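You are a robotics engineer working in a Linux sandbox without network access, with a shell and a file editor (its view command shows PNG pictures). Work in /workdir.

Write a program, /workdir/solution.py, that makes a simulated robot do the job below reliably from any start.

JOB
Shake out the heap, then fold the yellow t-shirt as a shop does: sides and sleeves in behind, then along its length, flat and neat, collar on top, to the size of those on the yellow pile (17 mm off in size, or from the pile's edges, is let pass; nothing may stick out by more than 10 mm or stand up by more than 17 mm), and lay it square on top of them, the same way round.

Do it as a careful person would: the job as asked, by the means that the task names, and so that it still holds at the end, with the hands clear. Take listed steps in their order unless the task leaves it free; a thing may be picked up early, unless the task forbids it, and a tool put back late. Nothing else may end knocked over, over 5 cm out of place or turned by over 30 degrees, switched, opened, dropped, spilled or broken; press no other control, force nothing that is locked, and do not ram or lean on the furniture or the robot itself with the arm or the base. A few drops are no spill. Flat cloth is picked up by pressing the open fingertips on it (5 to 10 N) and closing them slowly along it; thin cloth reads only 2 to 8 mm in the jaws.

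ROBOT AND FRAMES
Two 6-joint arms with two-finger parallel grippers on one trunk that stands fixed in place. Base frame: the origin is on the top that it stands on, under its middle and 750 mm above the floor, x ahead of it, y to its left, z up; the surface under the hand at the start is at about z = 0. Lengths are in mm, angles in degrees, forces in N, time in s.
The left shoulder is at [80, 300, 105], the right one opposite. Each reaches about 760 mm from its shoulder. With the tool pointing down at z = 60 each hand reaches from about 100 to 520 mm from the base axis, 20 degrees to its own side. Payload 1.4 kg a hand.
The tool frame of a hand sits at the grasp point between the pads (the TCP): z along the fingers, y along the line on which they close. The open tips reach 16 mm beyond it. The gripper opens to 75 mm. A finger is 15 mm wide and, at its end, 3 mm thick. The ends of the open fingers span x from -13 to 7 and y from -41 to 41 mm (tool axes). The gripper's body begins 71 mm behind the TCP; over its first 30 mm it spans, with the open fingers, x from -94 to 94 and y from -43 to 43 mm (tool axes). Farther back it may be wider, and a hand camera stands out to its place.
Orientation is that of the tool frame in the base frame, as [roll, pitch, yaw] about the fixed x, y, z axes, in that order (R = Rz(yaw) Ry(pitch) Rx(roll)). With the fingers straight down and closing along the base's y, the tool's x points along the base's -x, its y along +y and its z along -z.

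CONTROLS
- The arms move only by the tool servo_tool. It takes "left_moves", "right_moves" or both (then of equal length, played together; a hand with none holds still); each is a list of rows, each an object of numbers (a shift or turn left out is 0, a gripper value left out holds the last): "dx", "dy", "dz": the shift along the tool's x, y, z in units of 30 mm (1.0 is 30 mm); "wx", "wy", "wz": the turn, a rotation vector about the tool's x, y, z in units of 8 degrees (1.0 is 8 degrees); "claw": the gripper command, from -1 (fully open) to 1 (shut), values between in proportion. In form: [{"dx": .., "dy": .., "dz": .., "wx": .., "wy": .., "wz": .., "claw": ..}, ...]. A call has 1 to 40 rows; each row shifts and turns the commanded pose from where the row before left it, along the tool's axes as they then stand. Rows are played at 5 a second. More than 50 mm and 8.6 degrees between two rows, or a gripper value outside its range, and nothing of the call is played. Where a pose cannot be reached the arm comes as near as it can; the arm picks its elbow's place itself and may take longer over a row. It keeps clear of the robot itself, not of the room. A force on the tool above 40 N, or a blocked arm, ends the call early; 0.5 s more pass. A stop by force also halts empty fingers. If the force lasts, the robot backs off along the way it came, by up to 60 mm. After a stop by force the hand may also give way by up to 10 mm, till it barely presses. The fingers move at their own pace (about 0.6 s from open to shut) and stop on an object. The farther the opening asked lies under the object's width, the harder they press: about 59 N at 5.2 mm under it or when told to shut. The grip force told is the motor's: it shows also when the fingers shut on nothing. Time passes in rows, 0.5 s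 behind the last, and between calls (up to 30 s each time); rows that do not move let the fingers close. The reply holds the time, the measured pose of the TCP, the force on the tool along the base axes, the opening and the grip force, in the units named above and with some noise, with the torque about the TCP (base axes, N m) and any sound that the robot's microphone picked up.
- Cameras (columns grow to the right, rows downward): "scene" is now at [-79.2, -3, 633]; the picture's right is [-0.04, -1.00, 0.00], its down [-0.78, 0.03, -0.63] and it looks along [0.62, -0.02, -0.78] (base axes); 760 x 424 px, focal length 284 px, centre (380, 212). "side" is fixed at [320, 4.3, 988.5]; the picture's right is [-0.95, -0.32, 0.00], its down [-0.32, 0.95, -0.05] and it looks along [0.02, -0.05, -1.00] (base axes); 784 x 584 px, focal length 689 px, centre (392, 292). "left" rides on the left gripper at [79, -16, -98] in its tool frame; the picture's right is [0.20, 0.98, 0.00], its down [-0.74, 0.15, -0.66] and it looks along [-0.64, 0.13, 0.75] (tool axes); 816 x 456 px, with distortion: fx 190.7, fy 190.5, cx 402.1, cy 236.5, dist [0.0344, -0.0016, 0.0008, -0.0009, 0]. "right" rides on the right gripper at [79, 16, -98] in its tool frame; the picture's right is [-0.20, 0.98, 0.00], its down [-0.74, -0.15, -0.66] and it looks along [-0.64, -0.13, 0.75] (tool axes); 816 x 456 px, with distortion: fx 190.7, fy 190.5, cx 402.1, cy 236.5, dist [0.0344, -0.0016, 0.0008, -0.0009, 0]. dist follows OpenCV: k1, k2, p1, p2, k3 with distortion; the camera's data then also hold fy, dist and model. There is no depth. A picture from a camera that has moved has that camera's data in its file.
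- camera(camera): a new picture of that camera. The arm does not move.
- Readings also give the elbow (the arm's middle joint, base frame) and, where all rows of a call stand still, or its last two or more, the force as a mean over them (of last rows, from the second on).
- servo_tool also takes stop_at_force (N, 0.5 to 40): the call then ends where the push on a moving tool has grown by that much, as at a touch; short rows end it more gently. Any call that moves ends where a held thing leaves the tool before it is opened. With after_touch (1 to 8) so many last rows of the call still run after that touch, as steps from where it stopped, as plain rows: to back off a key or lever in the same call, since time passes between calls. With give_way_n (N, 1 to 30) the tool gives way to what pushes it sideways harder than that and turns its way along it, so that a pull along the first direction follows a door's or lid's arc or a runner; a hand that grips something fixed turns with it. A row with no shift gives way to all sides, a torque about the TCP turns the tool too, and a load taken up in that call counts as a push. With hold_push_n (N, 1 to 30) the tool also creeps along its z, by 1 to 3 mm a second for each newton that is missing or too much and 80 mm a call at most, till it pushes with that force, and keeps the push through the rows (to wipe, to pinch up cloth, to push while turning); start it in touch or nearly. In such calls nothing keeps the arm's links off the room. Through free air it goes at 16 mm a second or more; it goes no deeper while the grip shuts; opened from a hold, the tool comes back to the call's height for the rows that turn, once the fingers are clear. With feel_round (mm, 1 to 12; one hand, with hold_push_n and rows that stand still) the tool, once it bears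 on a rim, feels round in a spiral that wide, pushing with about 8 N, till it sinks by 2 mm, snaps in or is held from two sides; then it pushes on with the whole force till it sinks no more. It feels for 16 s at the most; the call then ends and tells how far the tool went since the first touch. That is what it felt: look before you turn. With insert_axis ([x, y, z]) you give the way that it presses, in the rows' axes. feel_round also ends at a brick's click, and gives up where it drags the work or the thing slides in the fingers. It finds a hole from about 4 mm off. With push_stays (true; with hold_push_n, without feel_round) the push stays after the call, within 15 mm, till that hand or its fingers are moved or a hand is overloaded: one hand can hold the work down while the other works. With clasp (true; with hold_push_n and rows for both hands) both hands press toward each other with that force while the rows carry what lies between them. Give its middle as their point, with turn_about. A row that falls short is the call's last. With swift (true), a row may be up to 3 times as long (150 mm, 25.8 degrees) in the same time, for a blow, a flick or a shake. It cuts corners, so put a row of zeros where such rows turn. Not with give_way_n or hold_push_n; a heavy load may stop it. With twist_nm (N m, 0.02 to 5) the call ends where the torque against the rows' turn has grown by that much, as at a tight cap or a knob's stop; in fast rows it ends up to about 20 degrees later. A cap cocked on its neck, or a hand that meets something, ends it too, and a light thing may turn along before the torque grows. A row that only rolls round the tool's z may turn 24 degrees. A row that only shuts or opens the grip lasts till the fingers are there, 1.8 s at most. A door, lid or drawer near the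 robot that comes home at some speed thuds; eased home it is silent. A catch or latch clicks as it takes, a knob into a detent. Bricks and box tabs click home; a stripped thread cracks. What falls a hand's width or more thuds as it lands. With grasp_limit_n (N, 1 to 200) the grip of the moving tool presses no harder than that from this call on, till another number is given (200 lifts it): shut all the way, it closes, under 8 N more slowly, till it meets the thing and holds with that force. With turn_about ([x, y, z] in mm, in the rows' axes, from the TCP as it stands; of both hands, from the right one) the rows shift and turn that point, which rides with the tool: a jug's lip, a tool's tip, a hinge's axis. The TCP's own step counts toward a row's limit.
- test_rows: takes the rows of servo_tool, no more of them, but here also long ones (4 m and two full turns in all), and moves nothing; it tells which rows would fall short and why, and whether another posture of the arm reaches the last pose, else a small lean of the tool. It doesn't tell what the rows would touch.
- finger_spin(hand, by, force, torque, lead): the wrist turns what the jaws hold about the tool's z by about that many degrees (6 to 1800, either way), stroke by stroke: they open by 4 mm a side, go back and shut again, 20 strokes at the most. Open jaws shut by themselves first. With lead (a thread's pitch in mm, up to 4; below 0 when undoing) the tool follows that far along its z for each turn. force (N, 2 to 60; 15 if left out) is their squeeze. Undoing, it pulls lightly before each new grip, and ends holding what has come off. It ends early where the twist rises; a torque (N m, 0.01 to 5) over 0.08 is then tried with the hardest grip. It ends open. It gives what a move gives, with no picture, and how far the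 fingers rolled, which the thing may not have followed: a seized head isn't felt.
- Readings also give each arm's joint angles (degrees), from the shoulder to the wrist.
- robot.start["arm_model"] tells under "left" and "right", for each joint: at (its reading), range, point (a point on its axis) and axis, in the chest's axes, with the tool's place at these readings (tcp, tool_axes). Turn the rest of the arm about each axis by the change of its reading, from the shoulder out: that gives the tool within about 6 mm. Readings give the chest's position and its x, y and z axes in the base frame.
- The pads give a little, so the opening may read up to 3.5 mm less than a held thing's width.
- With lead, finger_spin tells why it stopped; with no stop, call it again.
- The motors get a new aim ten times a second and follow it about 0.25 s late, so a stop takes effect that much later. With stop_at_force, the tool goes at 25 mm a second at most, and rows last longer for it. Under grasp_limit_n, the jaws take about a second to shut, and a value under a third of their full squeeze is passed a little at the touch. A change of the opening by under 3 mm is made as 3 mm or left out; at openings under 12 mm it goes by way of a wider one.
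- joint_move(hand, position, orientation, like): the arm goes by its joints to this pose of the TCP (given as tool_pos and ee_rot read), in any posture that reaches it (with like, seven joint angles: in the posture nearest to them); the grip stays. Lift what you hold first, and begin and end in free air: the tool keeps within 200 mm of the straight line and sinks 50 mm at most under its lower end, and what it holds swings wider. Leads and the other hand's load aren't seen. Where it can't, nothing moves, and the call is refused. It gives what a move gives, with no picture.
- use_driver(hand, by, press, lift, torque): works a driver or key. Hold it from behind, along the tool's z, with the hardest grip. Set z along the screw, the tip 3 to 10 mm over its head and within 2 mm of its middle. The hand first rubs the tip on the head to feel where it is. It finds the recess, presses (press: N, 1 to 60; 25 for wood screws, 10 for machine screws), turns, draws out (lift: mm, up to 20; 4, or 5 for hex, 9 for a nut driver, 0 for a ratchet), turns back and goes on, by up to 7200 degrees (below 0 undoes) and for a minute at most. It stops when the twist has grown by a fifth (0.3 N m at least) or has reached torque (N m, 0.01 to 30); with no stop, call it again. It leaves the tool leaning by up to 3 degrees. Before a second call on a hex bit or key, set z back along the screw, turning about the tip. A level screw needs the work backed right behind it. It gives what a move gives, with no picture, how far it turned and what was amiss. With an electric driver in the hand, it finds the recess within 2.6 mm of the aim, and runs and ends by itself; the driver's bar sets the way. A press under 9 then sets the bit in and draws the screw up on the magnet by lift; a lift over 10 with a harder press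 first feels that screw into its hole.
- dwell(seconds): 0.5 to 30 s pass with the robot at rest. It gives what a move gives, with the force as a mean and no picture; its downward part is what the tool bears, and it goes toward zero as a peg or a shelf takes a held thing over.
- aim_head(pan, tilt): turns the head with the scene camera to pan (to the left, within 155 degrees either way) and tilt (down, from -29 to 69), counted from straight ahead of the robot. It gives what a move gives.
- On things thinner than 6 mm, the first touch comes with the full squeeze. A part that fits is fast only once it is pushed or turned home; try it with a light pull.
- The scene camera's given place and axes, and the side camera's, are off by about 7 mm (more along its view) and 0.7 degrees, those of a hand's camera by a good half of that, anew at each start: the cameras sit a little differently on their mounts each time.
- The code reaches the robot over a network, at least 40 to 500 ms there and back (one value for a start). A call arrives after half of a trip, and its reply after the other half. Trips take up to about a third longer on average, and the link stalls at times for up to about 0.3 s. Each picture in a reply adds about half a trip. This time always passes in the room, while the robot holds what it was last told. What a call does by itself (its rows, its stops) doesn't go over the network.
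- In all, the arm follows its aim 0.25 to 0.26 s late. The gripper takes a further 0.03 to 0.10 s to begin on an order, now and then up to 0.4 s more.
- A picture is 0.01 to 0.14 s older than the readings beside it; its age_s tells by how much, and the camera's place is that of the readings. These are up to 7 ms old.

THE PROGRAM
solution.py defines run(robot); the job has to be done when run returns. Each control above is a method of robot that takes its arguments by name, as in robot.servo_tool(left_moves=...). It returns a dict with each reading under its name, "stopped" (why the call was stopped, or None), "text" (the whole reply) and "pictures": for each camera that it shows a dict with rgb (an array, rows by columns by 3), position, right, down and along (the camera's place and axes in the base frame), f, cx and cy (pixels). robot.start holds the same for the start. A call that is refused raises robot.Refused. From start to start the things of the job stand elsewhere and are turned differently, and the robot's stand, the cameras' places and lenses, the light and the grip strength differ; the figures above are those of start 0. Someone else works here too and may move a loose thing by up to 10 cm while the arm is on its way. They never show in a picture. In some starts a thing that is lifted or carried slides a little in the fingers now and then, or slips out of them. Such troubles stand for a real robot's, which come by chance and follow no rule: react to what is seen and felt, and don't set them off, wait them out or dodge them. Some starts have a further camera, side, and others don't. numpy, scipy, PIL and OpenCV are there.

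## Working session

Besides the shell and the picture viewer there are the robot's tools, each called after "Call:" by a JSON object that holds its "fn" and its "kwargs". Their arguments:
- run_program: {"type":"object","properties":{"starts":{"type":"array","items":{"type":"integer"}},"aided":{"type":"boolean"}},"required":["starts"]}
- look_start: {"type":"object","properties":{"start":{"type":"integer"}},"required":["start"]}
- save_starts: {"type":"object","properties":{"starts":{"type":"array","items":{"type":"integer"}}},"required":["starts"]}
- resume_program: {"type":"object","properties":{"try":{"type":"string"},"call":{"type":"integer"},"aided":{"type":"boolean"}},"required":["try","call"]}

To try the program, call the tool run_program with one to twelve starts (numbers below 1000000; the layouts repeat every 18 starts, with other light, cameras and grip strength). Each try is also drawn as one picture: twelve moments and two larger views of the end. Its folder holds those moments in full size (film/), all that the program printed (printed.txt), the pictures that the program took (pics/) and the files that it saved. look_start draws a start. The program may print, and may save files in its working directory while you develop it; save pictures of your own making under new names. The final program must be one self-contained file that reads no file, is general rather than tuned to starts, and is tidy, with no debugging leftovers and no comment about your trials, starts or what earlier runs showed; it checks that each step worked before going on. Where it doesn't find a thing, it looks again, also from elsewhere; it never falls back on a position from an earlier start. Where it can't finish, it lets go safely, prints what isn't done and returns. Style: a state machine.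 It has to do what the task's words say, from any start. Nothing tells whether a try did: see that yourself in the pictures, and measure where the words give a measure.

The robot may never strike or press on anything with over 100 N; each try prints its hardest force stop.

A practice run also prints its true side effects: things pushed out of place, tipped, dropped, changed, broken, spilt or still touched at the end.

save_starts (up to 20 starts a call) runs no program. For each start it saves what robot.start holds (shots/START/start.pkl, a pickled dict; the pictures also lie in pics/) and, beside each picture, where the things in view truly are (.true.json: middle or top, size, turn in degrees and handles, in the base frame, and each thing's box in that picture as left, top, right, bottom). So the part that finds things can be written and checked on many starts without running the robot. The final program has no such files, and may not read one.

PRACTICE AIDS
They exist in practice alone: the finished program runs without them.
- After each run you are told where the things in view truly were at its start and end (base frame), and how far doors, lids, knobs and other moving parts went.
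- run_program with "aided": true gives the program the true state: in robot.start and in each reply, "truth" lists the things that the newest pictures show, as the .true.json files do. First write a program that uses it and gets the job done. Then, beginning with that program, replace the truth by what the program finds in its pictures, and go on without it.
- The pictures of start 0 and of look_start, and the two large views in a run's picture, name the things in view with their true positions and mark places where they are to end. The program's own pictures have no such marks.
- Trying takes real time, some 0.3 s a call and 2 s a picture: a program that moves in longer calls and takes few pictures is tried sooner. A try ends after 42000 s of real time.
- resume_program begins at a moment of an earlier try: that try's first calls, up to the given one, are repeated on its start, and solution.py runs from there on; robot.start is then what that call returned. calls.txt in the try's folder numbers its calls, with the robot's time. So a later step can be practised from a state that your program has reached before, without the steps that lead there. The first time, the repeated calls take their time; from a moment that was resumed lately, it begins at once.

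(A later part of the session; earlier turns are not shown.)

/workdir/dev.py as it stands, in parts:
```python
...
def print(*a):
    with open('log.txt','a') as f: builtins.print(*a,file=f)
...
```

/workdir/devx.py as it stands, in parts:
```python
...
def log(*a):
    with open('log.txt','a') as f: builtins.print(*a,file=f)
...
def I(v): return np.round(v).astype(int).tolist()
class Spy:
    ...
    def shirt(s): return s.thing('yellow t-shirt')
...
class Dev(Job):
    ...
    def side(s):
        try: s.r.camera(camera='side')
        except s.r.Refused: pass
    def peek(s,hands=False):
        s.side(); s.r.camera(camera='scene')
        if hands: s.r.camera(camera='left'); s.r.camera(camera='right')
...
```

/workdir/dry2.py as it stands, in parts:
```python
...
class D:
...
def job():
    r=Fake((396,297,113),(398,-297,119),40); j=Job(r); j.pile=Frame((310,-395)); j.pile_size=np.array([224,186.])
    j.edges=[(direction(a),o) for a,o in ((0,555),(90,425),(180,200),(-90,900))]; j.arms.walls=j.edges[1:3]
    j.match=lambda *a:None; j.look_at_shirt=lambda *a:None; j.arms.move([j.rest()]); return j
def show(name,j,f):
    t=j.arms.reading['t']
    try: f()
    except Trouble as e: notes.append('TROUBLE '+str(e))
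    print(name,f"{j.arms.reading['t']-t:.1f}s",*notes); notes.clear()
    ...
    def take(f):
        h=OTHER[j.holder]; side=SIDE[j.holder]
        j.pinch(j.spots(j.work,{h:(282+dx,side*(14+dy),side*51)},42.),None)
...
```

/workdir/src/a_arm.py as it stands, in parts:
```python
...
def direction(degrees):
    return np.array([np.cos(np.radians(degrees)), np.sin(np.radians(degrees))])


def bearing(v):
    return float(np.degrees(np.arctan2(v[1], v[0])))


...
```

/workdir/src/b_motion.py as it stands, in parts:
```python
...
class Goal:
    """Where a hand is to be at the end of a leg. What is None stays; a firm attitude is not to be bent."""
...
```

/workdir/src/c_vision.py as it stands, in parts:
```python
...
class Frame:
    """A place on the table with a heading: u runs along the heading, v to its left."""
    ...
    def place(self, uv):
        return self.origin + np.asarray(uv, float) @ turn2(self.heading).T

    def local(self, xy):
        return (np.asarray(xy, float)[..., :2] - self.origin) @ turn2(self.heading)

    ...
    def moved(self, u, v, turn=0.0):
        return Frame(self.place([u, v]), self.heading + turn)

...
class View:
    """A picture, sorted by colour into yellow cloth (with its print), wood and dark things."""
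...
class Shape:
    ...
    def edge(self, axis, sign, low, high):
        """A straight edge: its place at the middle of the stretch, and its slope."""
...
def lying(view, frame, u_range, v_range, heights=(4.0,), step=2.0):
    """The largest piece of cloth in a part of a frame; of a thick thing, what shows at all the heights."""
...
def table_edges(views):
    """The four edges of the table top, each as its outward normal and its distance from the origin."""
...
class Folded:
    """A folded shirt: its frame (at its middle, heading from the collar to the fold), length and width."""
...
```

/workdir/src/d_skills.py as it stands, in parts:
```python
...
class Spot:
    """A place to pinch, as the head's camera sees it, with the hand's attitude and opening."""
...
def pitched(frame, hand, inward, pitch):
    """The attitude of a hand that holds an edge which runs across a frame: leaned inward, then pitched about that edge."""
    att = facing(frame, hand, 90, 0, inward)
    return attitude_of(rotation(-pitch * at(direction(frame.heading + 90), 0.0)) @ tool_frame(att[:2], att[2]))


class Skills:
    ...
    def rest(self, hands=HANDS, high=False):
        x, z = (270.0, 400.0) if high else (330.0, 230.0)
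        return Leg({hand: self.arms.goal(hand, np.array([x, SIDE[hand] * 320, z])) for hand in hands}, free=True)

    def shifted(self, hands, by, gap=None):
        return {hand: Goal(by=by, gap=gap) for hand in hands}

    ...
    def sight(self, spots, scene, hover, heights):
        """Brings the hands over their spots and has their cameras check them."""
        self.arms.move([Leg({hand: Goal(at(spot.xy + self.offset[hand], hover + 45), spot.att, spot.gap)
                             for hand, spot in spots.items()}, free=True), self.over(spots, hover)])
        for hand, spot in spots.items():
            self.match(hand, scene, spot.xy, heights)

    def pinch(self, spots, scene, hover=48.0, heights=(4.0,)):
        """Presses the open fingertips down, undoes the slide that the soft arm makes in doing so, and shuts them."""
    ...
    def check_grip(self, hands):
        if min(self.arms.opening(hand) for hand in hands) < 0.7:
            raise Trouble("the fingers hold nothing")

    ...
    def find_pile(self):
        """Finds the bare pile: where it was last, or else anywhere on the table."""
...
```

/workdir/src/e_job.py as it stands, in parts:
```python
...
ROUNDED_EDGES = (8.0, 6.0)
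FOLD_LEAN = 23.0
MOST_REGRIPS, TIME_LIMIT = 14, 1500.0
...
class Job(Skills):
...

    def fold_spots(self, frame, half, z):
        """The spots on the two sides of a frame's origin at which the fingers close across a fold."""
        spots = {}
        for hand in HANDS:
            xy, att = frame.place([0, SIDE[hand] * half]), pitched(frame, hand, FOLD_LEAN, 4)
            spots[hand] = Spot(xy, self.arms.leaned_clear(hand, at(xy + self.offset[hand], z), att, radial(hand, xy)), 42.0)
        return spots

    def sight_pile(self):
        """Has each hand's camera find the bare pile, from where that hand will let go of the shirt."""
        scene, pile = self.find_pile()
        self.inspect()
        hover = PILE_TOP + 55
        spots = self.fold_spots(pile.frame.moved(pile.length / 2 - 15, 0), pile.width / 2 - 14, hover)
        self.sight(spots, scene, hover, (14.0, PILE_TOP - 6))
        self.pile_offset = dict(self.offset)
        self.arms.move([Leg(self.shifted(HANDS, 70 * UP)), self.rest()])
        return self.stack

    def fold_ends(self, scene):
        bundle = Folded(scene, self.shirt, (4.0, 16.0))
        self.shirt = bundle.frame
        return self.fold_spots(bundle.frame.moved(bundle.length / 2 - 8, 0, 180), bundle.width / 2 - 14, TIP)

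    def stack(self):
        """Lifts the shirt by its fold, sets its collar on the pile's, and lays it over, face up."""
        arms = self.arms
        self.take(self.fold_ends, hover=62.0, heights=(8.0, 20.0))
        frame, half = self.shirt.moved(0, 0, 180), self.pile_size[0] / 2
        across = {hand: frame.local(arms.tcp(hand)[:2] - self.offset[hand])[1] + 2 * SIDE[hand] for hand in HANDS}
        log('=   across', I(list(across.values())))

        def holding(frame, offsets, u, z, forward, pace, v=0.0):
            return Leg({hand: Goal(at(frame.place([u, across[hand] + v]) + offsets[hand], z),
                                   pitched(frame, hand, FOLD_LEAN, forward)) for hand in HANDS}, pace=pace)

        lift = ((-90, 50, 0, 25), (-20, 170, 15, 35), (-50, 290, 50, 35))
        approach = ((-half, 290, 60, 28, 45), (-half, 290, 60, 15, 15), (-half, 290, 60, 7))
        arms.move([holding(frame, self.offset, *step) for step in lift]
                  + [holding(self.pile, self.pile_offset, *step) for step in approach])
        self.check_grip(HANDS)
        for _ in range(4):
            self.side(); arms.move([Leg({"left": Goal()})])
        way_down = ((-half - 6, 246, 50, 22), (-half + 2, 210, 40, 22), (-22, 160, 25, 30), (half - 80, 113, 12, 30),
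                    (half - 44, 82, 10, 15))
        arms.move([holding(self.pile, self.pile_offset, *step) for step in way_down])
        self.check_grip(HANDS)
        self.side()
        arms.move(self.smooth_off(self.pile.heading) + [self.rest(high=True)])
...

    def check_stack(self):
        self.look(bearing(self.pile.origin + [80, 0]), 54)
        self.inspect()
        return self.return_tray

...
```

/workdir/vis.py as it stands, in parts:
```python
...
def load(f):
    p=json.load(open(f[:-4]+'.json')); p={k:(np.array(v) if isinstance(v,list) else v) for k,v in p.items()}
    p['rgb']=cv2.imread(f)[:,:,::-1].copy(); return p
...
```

View /workdir/v/a.png

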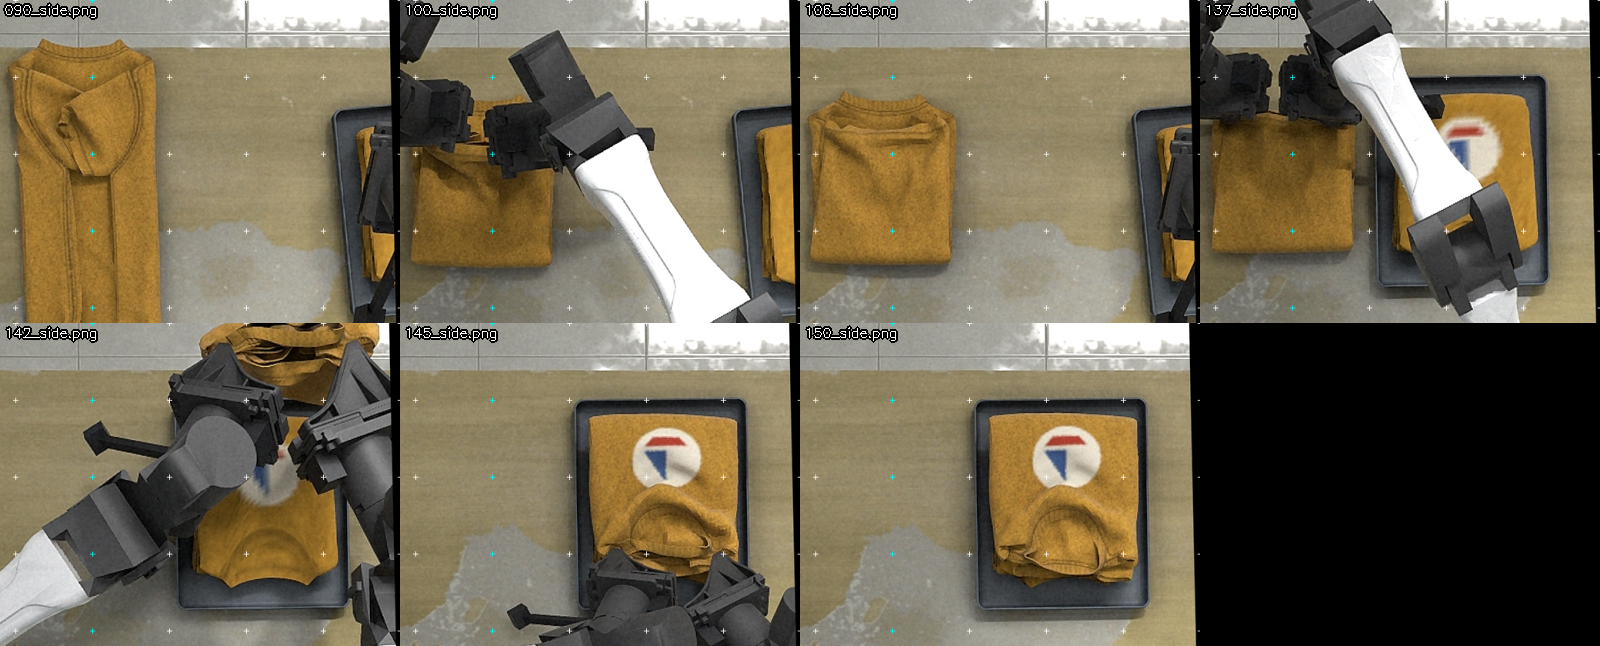

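```bash
cd /workdir && cp -r src /tmp/src_bak_050 && python - <<'EOF'
p='src/e_job.py'; s=open(p).read()
a=s.index("    def fold_spots(self, frame, half, z):"); b=s.index("    def check_stack(self):")
s=s[:a]+'''    def sight_pile(self):
        """Has each hand's camera find the bare pile, from where that hand will let go of the shirt."""
        scene, pile = self.find_pile()
        spots = {hand: Spot(pile.frame.place([25 - pile.length / 2, SIDE[hand] * (pile.width / 2 - 10)]),
                            pitched(pile.frame, hand, HOLD_LEAN, 25), 40.0) for hand in HANDS}
        self.sight(spots, scene, PILE_TOP + 50, (24.0, PILE_TOP - 8))
        self.pile_offset = dict(self.offset)
        self.arms.move([Leg(self.shifted(HANDS, 70 * UP)), self.rest()])
        return self.stack

    def open_end(self, scene):
        """The spots at which the fingers close on the shoulders' corners and on the hem that lies on them."""
        self.shirt = Folded(scene, self.shirt, (4.0, 16.0)).frame
        frame, spots = self.shirt.moved(0, 0, 180), {}
        shape = lying(scene, frame, (-170, 170), (-150, 150), (4.0, 10.0))
        for hand in HANDS:
            v = shape.edge(1, SIDE[hand], 45, 85)[0] - 13 * SIDE[hand]
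            u = shape.edge(0, 1, v - 9, v + 9)[0] - 12
            spots[hand] = Spot(frame.place([u, v]), pitched(frame, hand, HOLD_LEAN, -8), 40.0)
            log('=   open end', I([u, v]))
        return spots

    def stack(self):
        """Lifts the shirt by its open end, sets its fold on the pile's, and lays it over, face up."""
        arms = self.arms
        self.take(self.open_end, hover=58.0, heights=(6.0, 12.0))
        self.side()
        frame, half = self.shirt.moved(0, 0, 180), self.pile_size[0] / 2
        across = {hand: frame.local(arms.tcp(hand)[:2] - self.offset[hand])[1] + TENSION * SIDE[hand] for hand in HANDS}
        log('=   across', I(list(across.values())))

        def holding(frame, offsets, u, z, pitch, pace=35):
            return Leg({hand: Goal(at(frame.place([u, across[hand]]) + offsets[hand], z),
                                   pitched(frame, hand, HOLD_LEAN, pitch)) for hand in HANDS}, pace=pace)

        arms.move([holding(frame, self.offset, *step) for step in ((85, 55, 0, 25), (45, 160, 20), (50, 285, 50))]
                  + [holding(self.pile, self.pile_offset, half - 8, 285, 58, 30)])
        self.check_grip(HANDS)
        self.peek()
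        way_down = ((half - 8, 240, 52, 22), (half - 60, 190, 48), (-40, 112, 45), (32 - half, 78, 45, 18))
        arms.move([holding(self.pile, self.pile_offset, *step) for step in way_down])
        self.check_grip(HANDS)
        self.peek()
        back = at(-direction(self.pile.heading), 0.0)
        arms.move([Leg(self.shifted(HANDS, 4 * back, 18.0), rows=2), Leg(self.shifted(HANDS, 36 * back + 6 * UP), pace=14),
                   Leg(self.shifted(HANDS, 70 * UP)), self.rest(high=True)])
        return self.check_stack

'''+s[b:]
s=s.replace("FOLD_LEAN = 23.0","HOLD_LEAN, TENSION = 21.0, 7.0")
open(p,'w').write(s)
EOF
cat > t7.py <<'EOF'
exec(open('/workdir/dry2.py').read().split("if __name__")[0])
for px,py,half in ((385,-240,78),(385,-215,74),(385,-260,80),(365,-235,78),(400,-235,78)):
    j=job(); j.side=j.peek=lambda:None; j.pile=Frame((px,py),1); j.pile_size=np.array([227,187.]); j.shirt=Frame((384,5),181)
    fr=j.shirt.moved(0,0,180)
    j.take=lambda f,**k:j.pinch({h:Spot(fr.place([90,SIDE[h]*half]),pitched(fr,h,HOLD_LEAN,-8),40.) for h in HANDS},None,58.)
    mv=j.arms.move
    def move(legs,**k): mv(legs,**k); notes.append(str([I(j.arms.att[h]) for h in HANDS]))
    j.arms.move=move
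    j.find_pile=lambda:(None,D(frame=j.pile,length=220,width=182))
    show('sight',j,j.sight_pile)
    show('stack',j,j.stack)
EOF
python t7.py | sed 's/, /,/g'; python - <<'EOF'
import glob,re,sys
sys.path.insert(0,'/workdir')
exec(open('/workdir/devx.py').read())
from vis import load
seen={}
for d in sorted(glob.glob('runs/04[346]_start*')):
    n=int(d.split('start')[-1])
    if n%18 in seen: continue
    fs=[f for f in sorted(glob.glob(d+'/pics/*_scene.png')) if '000_' not in f][:3]
    seen[n%18]=[(round(bearing(e[0])),round(e[1])) for e in table_edges([View(load(f)) for f in fs])]
for k in sorted(seen): print(k,seen[k])
EOF
```

```text
sight 6.4s [[24,-21,-94],[23,22,96]] [[26,2,4],[26,-2,-4]]
stack 20.4s STRAIN 0.53 [right 27/28 [475,-71,58,-8,21,90] slack 3 body 154] [[-7,-21,-88],[-8,21,90]] [[-7,-21,-88],[-8,21,90]] [[-7,-21,-88],[-8,21,90]] [[62,-31,-101],[55,26,103]] [[43,-22,-98],[42,24,100]] STRAIN 0.53 [left 39/50 [268,198,337,48,3,19] slack 3 body 157] [[57,5,13],[57,-5,-5]]
sight 6.4s [[24,-21,-94],[23,22,96]] [[26,2,4],[26,-2,-4]]
stack 20.6s STRAIN 0.60 [right 27/28 [475,-67,58,-8,21,90] slack 3 body 151] [[-7,-21,-88],[-8,21,90]] STRAIN 0.54 [right 0/7 [475,-67,58,-8,21,90] slack 3 body 151] [[-7,-21,-88],[-8,21,90]] STRAIN 0.54 [[-7,-21,-88],[-8,21,90]] [[61,-29,-101],[55,26,103]] [[43,-22,-98],[37,24,100]] STRAIN 0.50 [left 38/49 [268,200,335,48,3,12] slack 4 body 147] [[57,5,13],[62,-6,-5]]
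sight 6.6s [[24,-21,-94],[23,22,96]] [[26,2,4],[26,-2,-4]]
stack 21.2s STRAIN 0.50 [right 27/28 [475,-73,58,-8,21,90] slack 4 body 155] [[-7,-21,-88],[-8,21,90]] [[-7,-21,-88],[-8,21,90]] [[-7,-21,-88],[-8,21,90]] [[66,-35,-101],[55,26,103]] [[43,-22,-98],[55,22,92]] STRAIN 0.67 [left 39/51 [268,184,332,48,3,9] slack 2 body 146] [[62,6,5],[62,-6,-5]]
sight 6.4s [[24,-21,-94],[23,22,96]] [[26,2,4],[26,-2,-4]]
stack 21.4s STRAIN 0.53 [right 27/28 [475,-71,58,-8,21,90] slack 3 body 154] [[-7,-21,-88],[-8,21,90]] [[-7,-21,-88],[-8,21,90]] [[-7,-21,-88],[-8,21,90]] [[60,-29,-101],[55,26,103]] [[43,-22,-98],[42,24,100]] STRAIN 0.71 [left 37/50 [261,175,324,47,2,6] slack 2 body 147] [[62,6,5],[62,-6,-5]]
sight 6.4s [[24,-21,-94],[23,22,96]] [[26,2,4],[26,-2,-4]]
stack 20.2s STRAIN 0.53 [right 27/28 [475,-71,58,-8,21,90] slack 3 body 154] [[-7,-21,-88],[-8,21,90]] [[-7,-21,-88],[-8,21,90]] [[-7,-21,-88],[-8,21,90]] [[64,-33,-101],[55,26,103]] [[43,-22,-98],[42,24,100]] [[57,5,13],[62,-6,-5]]
0 [(-1, 560), (89, 472), (179, 205), (-91, 893)]
1 [(0, 521), (90, 491), (180, 241), (-90, 894)]
2 [(0, 499), (90, 523), (180, 257), (-90, 877)]
3 [(1, 561), (91, 794), (-179, 202), (-89, 588)]
4 [(1, 555), (91, 533), (-179, 203), (-89, 863)]
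5 [(0, 503), (90, 640), (180, 243), (-90, 721)]
6 [(0, 559), (90, 481), (180, 185), (-90, 894)]
7 [(0, 523), (90, 443), (180, 233), (-90, 894)]
8 [(-1, 552), (89, 431), (179, 202), (-91, 895)]
9 [(-1, 524), (89, 431), (179, 249), (-91, 896)]
10 [(0, 553), (90, 871), (180, 193), (-90, 725)]
11 [(0, 557), (90, 581), (180, 205), (-90, 803)]
12 [(0, 557), (90, 685), (180, 205), (-90, 709)]
13 [(-1, 544), (89, 432), (179, 187), (-91, 895)]
14 [(-45, 895), (45, 401), (135, 433), (-135, 342)]
15 [(-1, 508), (89, 521), (179, 239), (-91, 854)]
16 [(0, 587), (90, 449), (180, 191), (-90, 894)]
17 [(0, 503), (90, 529), (180, 241), (-90, 851)]
```

```bash
cd /workdir && ls && wc -l src/* && cat solution.py && cat devx.py
```

```text
__pycache__
chk.py
cls.py
compl.py
dev.py
devx.py
dry.py
dry2.py
dryx.py
fake.py
fitballs.py
hangs.py
hs.py
kin.py
kintest.py
last.py
lastpics.py
montage.py
ov.py
pics
pics.py
probe.py
pt.py
runs
sheet.py
shots
show.py
sidev.py
sl.sh
slots
solution.py
src
stages.py
start0
stereo.py
sumlog.py
t1.py
t2.py
t3.py
t4.py
t5.py
t6.py
t7.py
t8.py
tops.py
v
vis.py
  136 src/a_arm.py
  245 src/b_motion.py
  255 src/c_vision.py
  294 src/d_skills.py
  391 src/e_job.py
 1321 total
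exec(open('/workdir/devx.py').read())
@guarded
def run(robot):
    j=resumed_from(robot,'046_start139'); j.limit=420; j.max_troubles=1; j.stop_at='check_stack'
    j.pile=Frame((381.8,-242.5),1.3); j.pile_size=np.array([229,189.]); j.shirt=Frame((384,5),181)
    j.pile_offset=dict(left=np.array([14,-21.]),right=np.array([12,-12.])); j.offset=dict(j.pile_offset)
    j.go('stack')
import time, os, builtins, glob, pickle, traceback
for _f in sorted(glob.glob('/workdir/src/[a-z]_*.py')): exec(compile(open(_f).read(),_f,'exec'))
np.set_printoptions(precision=1, suppress=True, linewidth=200)
def log(*a):
    with open('log.txt','a') as f: builtins.print(*a,file=f)
def variant(): return int(os.getcwd().split('start')[-1].split('_')[0])
def I(v): return np.round(v).astype(int).tolist()
class Spy:
    """logs every call of the robot"""
    def __init__(s,robot): s._r=robot; s.start=robot.start; s.Refused=robot.Refused; s.t0=time.time(); s.truth=robot.start.get('truth'); s.tag=''; s.arms=None; s.n=0; s.cpu=0; s.t=0
    def thing(s,name):
        for t in s.truth or []:
            if t['name']==name: return t
    def shirt(s): return s.thing('yellow t-shirt')
    def __getattr__(s,name):
        f=getattr(s._r,name)
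        def g(**k):
            cpu=time.process_time()-s.cpu; r=f(**k); s.n+=1; s.cpu=time.process_time(); s.t=r.get('t',s.t)
            if r.get('truth'): s.truth=r['truth']
            o=f" #{s.n} [{time.time()-s.t0:.0f}s t={r.get('t','')}] {'' if name=='servo_tool' else name} {k.get('camera','')}{s.tag} {r['stopped'] or ''}"; s.tag=''
            if name=='servo_tool':
                for h in HANDS:
                    if h+'_moves' in k:
                        p=np.array(r[h+'_tool_pos']); o+=f" | {h[0]}{len(k[h+'_moves'])} {I(p)}"+(f" e{I(p-s.arms.pos[h])} a{I(s.arms.att[h])}" if s.arms else '')+f" F{I(r[h+'_wrist_force'])} g{r[h+'_finger_gap']}/{r[h+'_grip_force']:.0f}"
                ex=[l for l in r['text'].split('\n') if not l.startswith(('stops so far','t:','left_','right_','chest','head pan','left joints allow','right joints allow'))]
                if ex: o+="\n   >> "+" / ".join(ex)[:400]
            t=s.shirt()
            if t and name=='camera' and k['camera'] in ('scene','side'): o+=f" {I(t['own_corners'])} n{I(t['neck'])} open {t['lies_open']} top {t['top_z']}"
            log(o.replace(', ',',')); return r
        return g
def slot(n):
    """a distinct number for each of the runs started together"""
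    for i in range(n):
        try:
            os.close(os.open(f'/workdir/slots/{i}',os.O_CREAT|os.O_EXCL)); return i
        except FileExistsError: pass
    return 0

class Stop(Exception): pass
SIDE_AFTER=('check_spread','fold_length','check_folded','check_stack')
class Dev(Job):
    """the job with logging; stops before a named state or after so many troubles"""
    stop_at=None; max_troubles=3; limit=330; unfold_limit=1e9
    def __init__(s,robot):
        r=Spy(robot); super().__init__(r); r.arms=s.arms; s.r=r; s.troubles=0
    def step(s,state):
        n=state.__name__; log(f'= {n} t={s.r.t} #{s.r.n}')
        if n in SIDE_AFTER: s.side()
        if n==s.stop_at or s.r.t>s.limit or (s.r.t>s.unfold_limit and n in ('hang','trade','grab_heap')): raise Stop()
        return state()
    def side(s):
        try: s.r.camera(camera='side')
        except s.r.Refused: pass
    def peek(s,hands=False):
        s.side(); s.r.camera(camera='scene')
        if hands: s.r.camera(camera='left'); s.r.camera(camera='right')
    def recover(s,state,trouble,k):
        log('= TROUBLE',type(trouble).__name__,trouble,'| line',[f.name for f in traceback.extract_tb(trouble.__traceback__)][3:]); s.troubles+=1
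        if s.troubles>=s.max_troubles: raise Stop()
        return super().recover(state,trouble,k)
    def look_at_hanging(s,hands):
        sh=super().look_at_hanging(hands); log(f'=   hang area {sh.area/1000:.0f}k print {sh.print_area:.0f} at {I(sh.marks.mean(0)) if len(sh.marks) else None} depths {I(sh.depths())} half {s.half_span:.0f} tilt/dep/w/over/mid {I([sh.tilt,sh.depth,sh.breadth,sh.overhang,sh.middle])}'); return sh
    def match(s,hand,scene,xy,z):
        super().match(hand,scene,xy,z); log(f'    match {hand} {I(xy)} offset {I(s.offset[hand])}')
    def go(s,first=None):
        if first: s.survey=getattr(s,first)
        try: s.run()
        except Stop: log('= STOP')
        except Exception: log('= CRASH',traceback.format_exc())
        log(f'= END t={s.r.t} real {time.time()-s.r.t0:.0f}')
def resumed(robot,pile=(337,-446,6)):
    j=Dev(robot); j.pile=Frame(pile[:2],pile[2]); j.pile_size=np.array([224,186.])
    j.edges=[(direction(a),o) for a,o in ((0,555),(90,425),(180,200),(-90,900))]; j.arms.walls=j.edges[1:3]
    return j
def guarded(f):
    def g(robot):
        try: f(robot)
        except Exception: log('= CRASH',traceback.format_exc())
    return g
def resumed_from(robot,run):
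    """a Dev whose table edges and pile come from the pictures of an earlier run"""
    import sys; sys.path.insert(0,'/workdir')
    from vis import load
    j=Dev(robot); fs=sorted(glob.glob(f'/workdir/runs/{run}/pics/*_scene.png')); fs=[f for f in fs if '000_' not in f]
    j.edges=table_edges([View(load(f)) for f in fs[:3]]); j.arms.walls=[e for e in j.edges if abs(wrap(bearing(e[0])-150))<90]
    n=sum(l.startswith('= park_tray') for l in open(f'/workdir/runs/{run}/log.txt'))
    for k,f in enumerate(fs[3:3+min(n,2)]):
        v=View(load(f)); g=pile_guess(v); found=Folded(v,g,(PILE_TOP-6,RIM_TOP)); j.pile=found.frame; j.pile_size=np.array([found.length+4,found.width])
        if k==0 and n>1: j.home=j.pile
    log('edges',[(round(bearing(e[0])),e[1]) for e in j.edges],'pile',I(j.pile.origin),round(j.pile.heading),j.pile_size)
    return j
```

```bash
cd /workdir && cat src/a_arm.py src/b_motion.py
```

```text
"""Shakes out a heaped t-shirt, folds it as a shop does and lays it on the pile of folded ones."""
import cv2
import numpy as np
from scipy import ndimage, optimize
from scipy.spatial.transform import Rotation

# ------------------------------------------------------------------ geometry

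UP = np.array([0.0, 0.0, 1.0])


def unit(v):
    v = np.asarray(v, float)
    return v / np.maximum(np.linalg.norm(v, axis=-1, keepdims=True), 1e-9)


def direction(degrees):
    return np.array([np.cos(np.radians(degrees)), np.sin(np.radians(degrees))])


def bearing(v):
    return float(np.degrees(np.arctan2(v[1], v[0])))


def wrap(degrees):
    return (degrees + 180.0) % 360.0 - 180.0


def at(xy, z):
    return np.array([xy[0], xy[1], z], float)


def turn2(degrees):
    c, s = direction(degrees)
    return np.array([[c, -s], [s, c]])


def rotation(vectors):
    """Rotation matrices for an array of rotation vectors in degrees."""
    vectors = np.asarray(vectors, float)
    return Rotation.from_rotvec(vectors.reshape(-1, 3), degrees=True).as_matrix().reshape(vectors.shape + (3,))


def rotation_vector(matrices):
    return Rotation.from_matrix(matrices).as_rotvec(degrees=True)


def attitude(heading, lean=0.0, toward=None):
    """A hand's attitude: the swing of its fingertips from straight down (x, y), and its heading.

    The fingers close across the heading, and the hand's camera rides behind it."""
    return np.append(lean * direction(heading if toward is None else toward), heading)


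def tool_frame(swing, heading):
    nil = np.zeros_like(swing[..., 0])
    lean = rotation(np.stack([swing[..., 1], -swing[..., 0], nil], -1))
    return lean @ (rotation(np.asarray(heading)[..., None] * UP) * [-1, 1, -1])


def attitude_of(frame):
    z = frame[:, 2]
    swing = unit(z[:2]) * np.degrees(np.arccos(np.clip(-z[2], -1, 1)))
    return np.append(swing, bearing(-tool_frame(swing, 0.0).T[0] @ frame[:, :2] * [-1, -1]))


# ------------------------------------------------------------------ the arms

HANDS = ("left", "right")
SIDE = {"left": 1.0, "right": -1.0}
OTHER = {"left": "right", "right": "left"}
UPPER_ARM, FOREARM, FOREARM_BEND, WRIST, HAND, HAND_OFFSET = 264.0, 252.2, 13.8, 74.0, 166.3, 44.0
JOINT_RANGE = np.array([[-148, 148], [-88, 118], [2, 175], [-88, 88], [-88, 88], [-118, 118]], float)
TIP = 16.0
# Balls (x, y, z, radius) that cover the gripper and its camera, in the left tool's frame.
HAND_BALLS = np.array([[-4, 0, 8, 10], [-8, 53, -36, 11], [-12, -52, -28, 14], [-82, 46, -57, 11],
                       [-85, -51, -60, 12], [-45, 0, -140, 30], [90, -20, -103, 10], [29, -10, -120, 8]], float)
# Radii of the balls on the wrist, its motor, the forearm's end, the forearm, the elbow and the upper arm.
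ARM_RADII = np.array([41, 41, 56, 30, 54, 70, 43, 43], float)
BALL_RADII = np.concatenate([HAND_BALLS[:, 3], ARM_RADII])


def shoulder(hand):
    return np.array([60.0, 300.0 * SIDE[hand], 105.0])


def solve_arm(hand, pos, rot):
    """For arrays of tool poses: the room left to the joint limits, and the balls that cover the arm."""
    x, z = rot[..., 0], rot[..., 2]
    base = shoulder(hand)
    wrist = pos - HAND * z - HAND_OFFSET * x
    w = wrist - base
    out = unit(w * [1, 1, 0])
    across = np.stack([-out[..., 1], out[..., 0], out[..., 2]], -1)
    pitch = np.arctan2((z * out).sum(-1), z[..., 2])
    pitch = np.where(pitch < -np.pi / 2, pitch + 2 * np.pi, pitch)
    sin, cos = np.sin(pitch)[..., None], np.cos(pitch)[..., None]
    r = (w * out).sum(-1) - 20.0 - WRIST * sin[..., 0]
    h = w[..., 2] - WRIST * cos[..., 0]
    span = np.hypot(r, h)
    bend = np.arccos(np.clip((span ** 2 - UPPER_ARM ** 2 - FOREARM ** 2) / (2 * UPPER_ARM * FOREARM), -1, 1))
    lift = np.arctan2(r, h) - np.arctan2(FOREARM * np.sin(bend), UPPER_ARM + FOREARM * np.cos(bend))
    unrolled = cos * out - sin * UP
    roll = np.arctan2((np.cross(unrolled, x) * z).sum(-1), (unrolled * x).sum(-1))
    joints = np.degrees(np.stack([np.arctan2(out[..., 1], out[..., 0]), lift, bend, pitch - lift - bend,
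                                  np.arcsin(np.clip((z * across).sum(-1), -1, 1)), roll], -1))
    joints += [0, 0, FOREARM_BEND, -FOREARM_BEND, 0, 0]
    slack = np.minimum(joints - JOINT_RANGE[:, 0], JOINT_RANGE[:, 1] - joints).min(-1)
    slack = np.minimum(slack, (UPPER_ARM + FOREARM - span) / 2)
    root = base + 20.0 * out
    elbow = root + UPPER_ARM * (np.sin(lift)[..., None] * out + np.cos(lift)[..., None] * UP)
    knuckle = wrist - WRIST * (sin * out + cos * UP)
    local = HAND_BALLS[:, :3] * [1, SIDE[hand], 1]
    on_hand = pos[..., None, :] + local @ np.swapaxes(rot, -1, -2)
    on_arm = np.stack([wrist, wrist - 62 * unrolled, knuckle, (2 * knuckle + elbow) / 3, (knuckle + 2 * elbow) / 3,
                       elbow, (2 * elbow + root) / 3, (elbow + 2 * root) / 3], -2)
    return slack, np.concatenate([on_hand, on_arm], -2)


def body_gap(hand, balls):
    """Distance of an arm from the head's post, the arms' bases and plates, and its own upper arm."""
    n = len(HAND_BALLS)
    x, y, z = balls[..., 0], balls[..., 1], balls[..., 2]
    post = np.minimum(np.hypot(x + 0.3 * z, y) - 34, np.sqrt(x * x + y * y + np.maximum(z - 71, 0) ** 2) - 48)
    ahead, above = (x - 60) ** 2, np.maximum(z - 95, 0) ** 2
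    plates = np.sqrt(ahead + np.maximum(abs(abs(y) - 300) - 87, 0) ** 2 + z * z) - 68
    other = np.sqrt(ahead + (y + 300 * SIDE[hand]) ** 2 + above) - 73
    own = np.sqrt(ahead + (y - 300 * SIDE[hand]) ** 2 + above) - 73
    gap = (np.minimum(post, other) - BALL_RADII).min(-1)
    gap = np.minimum(gap, (np.minimum(own, plates) - BALL_RADII)[..., :n + 3].min(-1))
    return np.minimum(gap, ball_gap(balls[..., :n, :], balls[..., -3:, :], BALL_RADII[:n], BALL_RADII[-3:]))


def ball_gap(a, b, radii_a=BALL_RADII, radii_b=BALL_RADII):
    square = (a * a).sum(-1)[..., :, None] + (b * b).sum(-1)[..., None, :] - 2 * a @ np.swapaxes(b, -1, -2)
    return (np.sqrt(np.maximum(square, 0)) - radii_a[:, None] - radii_b).min((-1, -2))


# ------------------------------------------------------------------ moving

OPEN_GAP = 75.0
EXTRA_LEAN = np.arange(-30.0, 116.0, 5.0)
EXTRA_TWIST = np.arange(-48.0, 49.0, 8.0)
SLACK_WANTED, GAP_WANTED = 7.0, 18.0
DETOURS = ((130.0, 20.0), (200.0, 60.0), (60.0, 110.0))


class Trouble(Exception):
    """A step did not work; the state machine looks afresh."""


class Goal:
    """Where a hand is to be at the end of a leg. What is None stays; a firm attitude is not to be bent."""

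    def __init__(self, pos=None, att=None, gap=None, firm=False, by=(0.0, 0.0, 0.0)):
        self.pos, self.att, self.gap, self.firm, self.by = pos, att, gap, firm, by

    def pose_from(self, pos, att):
        return (pos if self.pos is None else self.pos) + self.by, att if self.att is None else self.att


class Leg:
    """A straight piece of a move, for one or both hands, at so many mm a row. A free leg may take a detour."""

    def __init__(self, goals, pace=46.0, rows=1, free=False):
        self.goals, self.pace, self.rows, self.free = goals, pace, rows, free


def radial(hand, pos):
    return unit(np.asarray(pos)[..., :2] - shoulder(hand)[:2])


def rows_needed(track, pace):
    """For each step of a track, the share of a row that its shift or its turn takes."""
    frames = tool_frame(track[:, 3:5], track[:, 5])
    turns = np.linalg.norm(rotation_vector(np.swapaxes(frames[:-1], 1, 2) @ frames[1:]), axis=1)
    return np.maximum(np.linalg.norm(np.diff(track[:, :3], axis=0), axis=1) / pace, turns / 8.3)


class Arms:
    """Plans and plays moves in the base frame, and keeps track of the commanded poses."""

    def __init__(self, robot):
        self.robot = robot
        self.reading = robot.start
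        self.pos, self.att = {}, {}
        self.gap = {hand: OPEN_GAP if self.opening(hand) > 20 else 0.0 for hand in HANDS}
        self.walls = []
        for hand in HANDS:
            self.adopt_reading(hand)

    def tcp(self, hand):
        return np.array(self.reading[hand + "_tool_pos"], float)

    def frame(self, hand):
        return Rotation.from_euler("xyz", self.reading[hand + "_ee_rot"], degrees=True).as_matrix()

    def opening(self, hand):
        return self.reading[hand + "_finger_gap"]

    def balls(self, hand):
        return solve_arm(hand, self.tcp(hand), self.frame(hand))[1]

    def adopt_reading(self, hand):
        self.pos[hand], self.att[hand] = self.tcp(hand), attitude_of(self.frame(hand))

    def strain(self, hand, pos, frame, other=None):
        """How far poses fall short of the wanted room to the joint limits, the robot and the room; 0 is fine."""
        slack, balls = solve_arm(hand, pos, frame)
        gap = body_gap(hand, balls)
        if other is not None:
            gap = np.minimum(gap, ball_gap(balls, other))
        gap = np.minimum(gap, (balls[..., 3:, 2] - BALL_RADII[3:]).min(-1))
        for normal, offset in self.walls:
            gap = np.minimum(gap, (offset - balls[..., :2] @ normal - BALL_RADII).min(-1))
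        return np.maximum(np.maximum((SLACK_WANTED - slack) / SLACK_WANTED, (GAP_WANTED - gap) / GAP_WANTED), 0)

    def leaned_clear(self, hand, pos, att, way):
        """The attitude with the least lean added in a direction that leaves the arm clear."""
        leans = np.arange(0, 120, 2.5)
        swings = att[:2] + leans[:, None] * way
        strain = self.strain(hand, pos, tool_frame(swings, np.full(len(leans), att[2])))
        return np.append(swings[np.argmin(strain + 2e-3 * leans)], att[2])

    def goal(self, hand, pos):
        """A goal at which the hand leans away from its shoulder, the more the higher it is."""
        return Goal(pos, attitude(bearing(radial(hand, pos)), max(0.21 * (pos[2] - 105), 10.0)))

    def stance(self, wishes, play=45.0):
        """For hands that are to pinch at (place, heading): the nearest clear attitudes with level fingertips."""
        turns, leans = (a.ravel() for a in np.meshgrid(np.linspace(-play, play, 19), np.arange(-10.0, 51.0, 5.0)))
        options = []
        for hand, (xy, heading) in wishes.items():
            atts = np.array([attitude(heading + turn, lean) for turn, lean in zip(turns, leans)])
            frames = tool_frame(atts[:, :2], atts[:, 2])
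            strain = np.max([self.strain(hand, at(xy, z), frames) for z in (TIP, 55.0)], 0)
            cost = 12 * strain + 12 * strain ** 2 + (turns / 30) ** 2 + (leans / 30) ** 2
            best = np.argsort(cost)[:170]
            options.append((atts[best], cost[best], solve_arm(hand, at(xy, TIP), frames[best])[1]))
        if len(options) == 1:
            return dict(zip(wishes, options[0][0]))
        (atts, cost, balls), (other_atts, other_cost, other_balls) = options
        crowding = np.maximum(1.4 - ball_gap(balls[:, None], other_balls) / GAP_WANTED, 0)
        total = cost[:, None] + other_cost + 12 * crowding + 12 * crowding ** 2
        first, second = np.unravel_index(total.argmin(), total.shape)
        return dict(zip(wishes, (atts[first], other_atts[second])))

    def sample(self, legs, start):
        """Cuts legs into short steps: for each hand the positions, the attitudes wished and their firmness."""
        hands = [hand for hand in HANDS if any(hand in leg.goals for leg in legs)]
        track = {hand: [np.concatenate([*start[hand], [1.0]])] for hand in hands}
        ends = []
        for leg in legs:
            last, new = {hand: track[hand][-1] for hand in hands}, {}
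            for hand in hands:
                goal = leg.goals.get(hand, Goal(firm=last[hand][6] > 0))
                new[hand] = np.concatenate([*goal.pose_from(last[hand][:3], last[hand][3:6]), [float(goal.firm)]])
                if not goal.firm:
                    new[hand][3:6] = self.leaned_clear(hand, new[hand][:3], new[hand][3:6], radial(hand, new[hand]))
                was, now = (bearing(radial(hand, row[:3])) for row in (last[hand], new[hand]))
                new[hand][5] = last[hand][5] + wrap(now - was) + wrap(new[hand][5] - now) - wrap(last[hand][5] - was)
            steps = int(max(max(np.linalg.norm(new[hand][:3] - last[hand][:3]) / 14,
                                np.linalg.norm(new[hand][3:6] - last[hand][3:6]) / 7) for hand in hands)) + 1
            for hand in hands:
                rows = np.linspace(last[hand], new[hand], steps + 1)[1:]
                rows[:-1, 6] = min(last[hand][6], new[hand][6]) if len(ends) else 0.0
                track[hand].extend(rows)
            ends.append(len(track[hands[0]]) - 1)
        return {hand: np.array(rows) for hand, rows in track.items()}, ends

    def ease(self, hand, track, other):
        """Leans and twists the hand along a track, as little as will keep the arm clear."""
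        pos, att = track[:, :3], track[:, 3:6]
        if self.strain(hand, pos, tool_frame(att[:, :2], att[:, 2]), other)[1:].max() == 0:
            return att
        out = radial(hand, pos)
        swing = att[:, None, None, :2] + EXTRA_LEAN[:, None, None] * out[:, None, None, :]
        frames = tool_frame(swing, att[:, None, None, 2] + EXTRA_TWIST).astype(np.float32)
        strain = self.strain(hand, pos[:, None, None, :], frames, None if other is None else other[:, None, None])
        bent = (EXTRA_LEAN[:, None] / 40) ** 2 + (EXTRA_TWIST / 25) ** 2
        cost = 40 * strain + 60 * strain ** 2 + bent * (1 + 3000 * track[:, 6, None, None])
        total, moves = cost[0] + 1e6 * bent, []
        shifts = [(i, j) for i in (0, -1, 1) for j in (0, -1, 1)]
        for step_cost in cost[1:]:
            padded = np.pad(total, 1, constant_values=1e12)
            options = np.stack([padded[1 + i:1 + i + bent.shape[0], 1 + j:1 + j + bent.shape[1]]
                                + 0.3 * (abs(i) + abs(j)) for i, j in shifts])
            moves.append(options.argmin(0))
            total = options.min(0) + step_cost
        cells = [np.array(np.unravel_index(total.argmin(), total.shape))]
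        for move in moves[::-1]:
            cells.append(cells[-1] + shifts[move[tuple(cells[-1])]])
        cells = np.array(cells[::-1])
        extra = np.stack([EXTRA_LEAN[cells[:, 0]], EXTRA_TWIST[cells[:, 1]]], -1)
        loose = np.flatnonzero(track[:-1, 6] == 0)
        extra[loose] = (extra[loose - 1] + 2 * extra[loose] + extra[loose + 1]) / 4
        return att + np.column_stack([extra[:, :1] * out, extra[:, 1]])

    def plan(self, legs, start=None):
        """Returns the tracks of the hands that move, the steps at which the legs end, and the worst strain."""
        start = start or {hand: (self.pos[hand], self.att[hand]) for hand in HANDS}
        tracks, ends = self.sample(legs, start)

        def arm_along(hand):
            if hand not in tracks:
                pos, att = start[hand]
                return np.repeat(solve_arm(hand, pos, tool_frame(att[:2], att[2]))[1][None], ends[-1] + 1, 0)
            track = tracks[hand]
            return solve_arm(hand, track[:, :3], tool_frame(track[:, 3:5], track[:, 5]))[1]

        for order, hand in enumerate(tracks):
            other = None if order == 0 and len(tracks) == 2 else arm_along(OTHER[hand])
            tracks[hand][:, 3:6] = self.ease(hand, tracks[hand], other)
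        worst = 0.0
        for hand, track in tracks.items():
            strain = self.strain(hand, track[:, :3], tool_frame(track[:, 3:5], track[:, 5]), arm_along(OTHER[hand]))
            worst = max(worst, float(np.where(strain > strain[0], strain, np.minimum(strain, 0.9))[1:].max()))
        return tracks, ends, worst

    def with_detours(self, legs, ahead, above):
        """The legs with a waypoint put into each free one, ahead of and above its end that is nearer the arm's base."""
        places, result = {hand: (self.pos[hand], self.att[hand]) for hand in HANDS}, []
        for leg in legs:
            ends = {hand: goal.pose_from(*places[hand]) for hand, goal in leg.goals.items()}
            if leg.free:
                nearer = {hand: min(places[hand], end, key=lambda pose: np.linalg.norm(pose[0] - shoulder(hand)))
                          for hand, end in ends.items()}
                result.append(Leg({hand: Goal(pos + [ahead, 0, above], att) for hand, (pos, att) in nearer.items()}))
            result.append(leg)
            places.update(ends)
        return result

    def move(self, legs, **options):
        tracks, ends, strain = self.plan(legs)
        direct = legs
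        for detour in DETOURS if any(leg.free for leg in legs) else ():
            if strain > 0.6:
                longer = self.with_detours(direct, *detour)
                plan = self.plan(longer)
                if plan[2] < strain:
                    legs, (tracks, ends, strain) = longer, plan
        if strain > 1.3:
            raise Trouble("no clear way for the arm")
        rows = {hand: [] for hand in tracks}
        first = 0
        for leg, last in zip(legs, ends):
            effort = np.max([rows_needed(track[first:last + 1], leg.pace) for track in tracks.values()], 0)
            clock = np.concatenate([[0], np.cumsum(effort + 1e-6)])
            count = max(leg.rows, int(np.ceil(clock[-1] - 1e-3)))
            for hand, track in tracks.items():
                goal = leg.goals.get(hand, Goal())
                gaps = np.linspace(self.gap[hand], self.gap[hand] if goal.gap is None else goal.gap, count + 1)[1:]
                for moment, gap in zip(np.linspace(0, clock[-1], count + 1)[1:], gaps):
                    pose = np.array([np.interp(moment, clock, track[first:last + 1, k]) for k in range(6)])
                    rows[hand].append(self.row_to(hand, pose[:3], pose[3:], gap))
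            first = last
        self.play(rows, **options)

    def row_to(self, hand, pos, att, gap):
        frame = tool_frame(self.att[hand][:2], self.att[hand][2])
        shift = frame.T @ (pos - self.pos[hand]) / 30.0
        turn = rotation_vector(frame.T @ tool_frame(att[:2], att[2])) / 8.0
        self.pos[hand], self.att[hand], self.gap[hand] = pos, att, gap
        values = [*shift, *turn, 1.0 - 2.0 * gap / OPEN_GAP]
        return {key: float(value) for key, value in zip(("dx", "dy", "dz", "wx", "wy", "wz", "claw"), values)}

    def play(self, rows, **options):
        count = len(next(iter(rows.values())))
        for first in range(0, count, 40):
            moves = {hand + "_moves": part[first:first + 40] for hand, part in rows.items()}
            self.reading = self.robot.servo_tool(**moves, **options)
            if self.reading["stopped"]:
                break
        pressing = {hand: self.pos[hand][2] < self.tcp(hand)[2] and self.pos[hand][2] < 70 for hand in rows}
        astray = [hand for hand in rows
                  if np.linalg.norm(self.tcp(hand) - self.pos[hand]) > (45 if pressing[hand] else 38)]
        if self.reading["stopped"] or astray:
            for hand in rows:
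                self.adopt_reading(hand)
                self.gap[hand] = self.opening(hand) if self.opening(hand) > 18 else 0.0
            raise Trouble("a move ended short of its goal")
```

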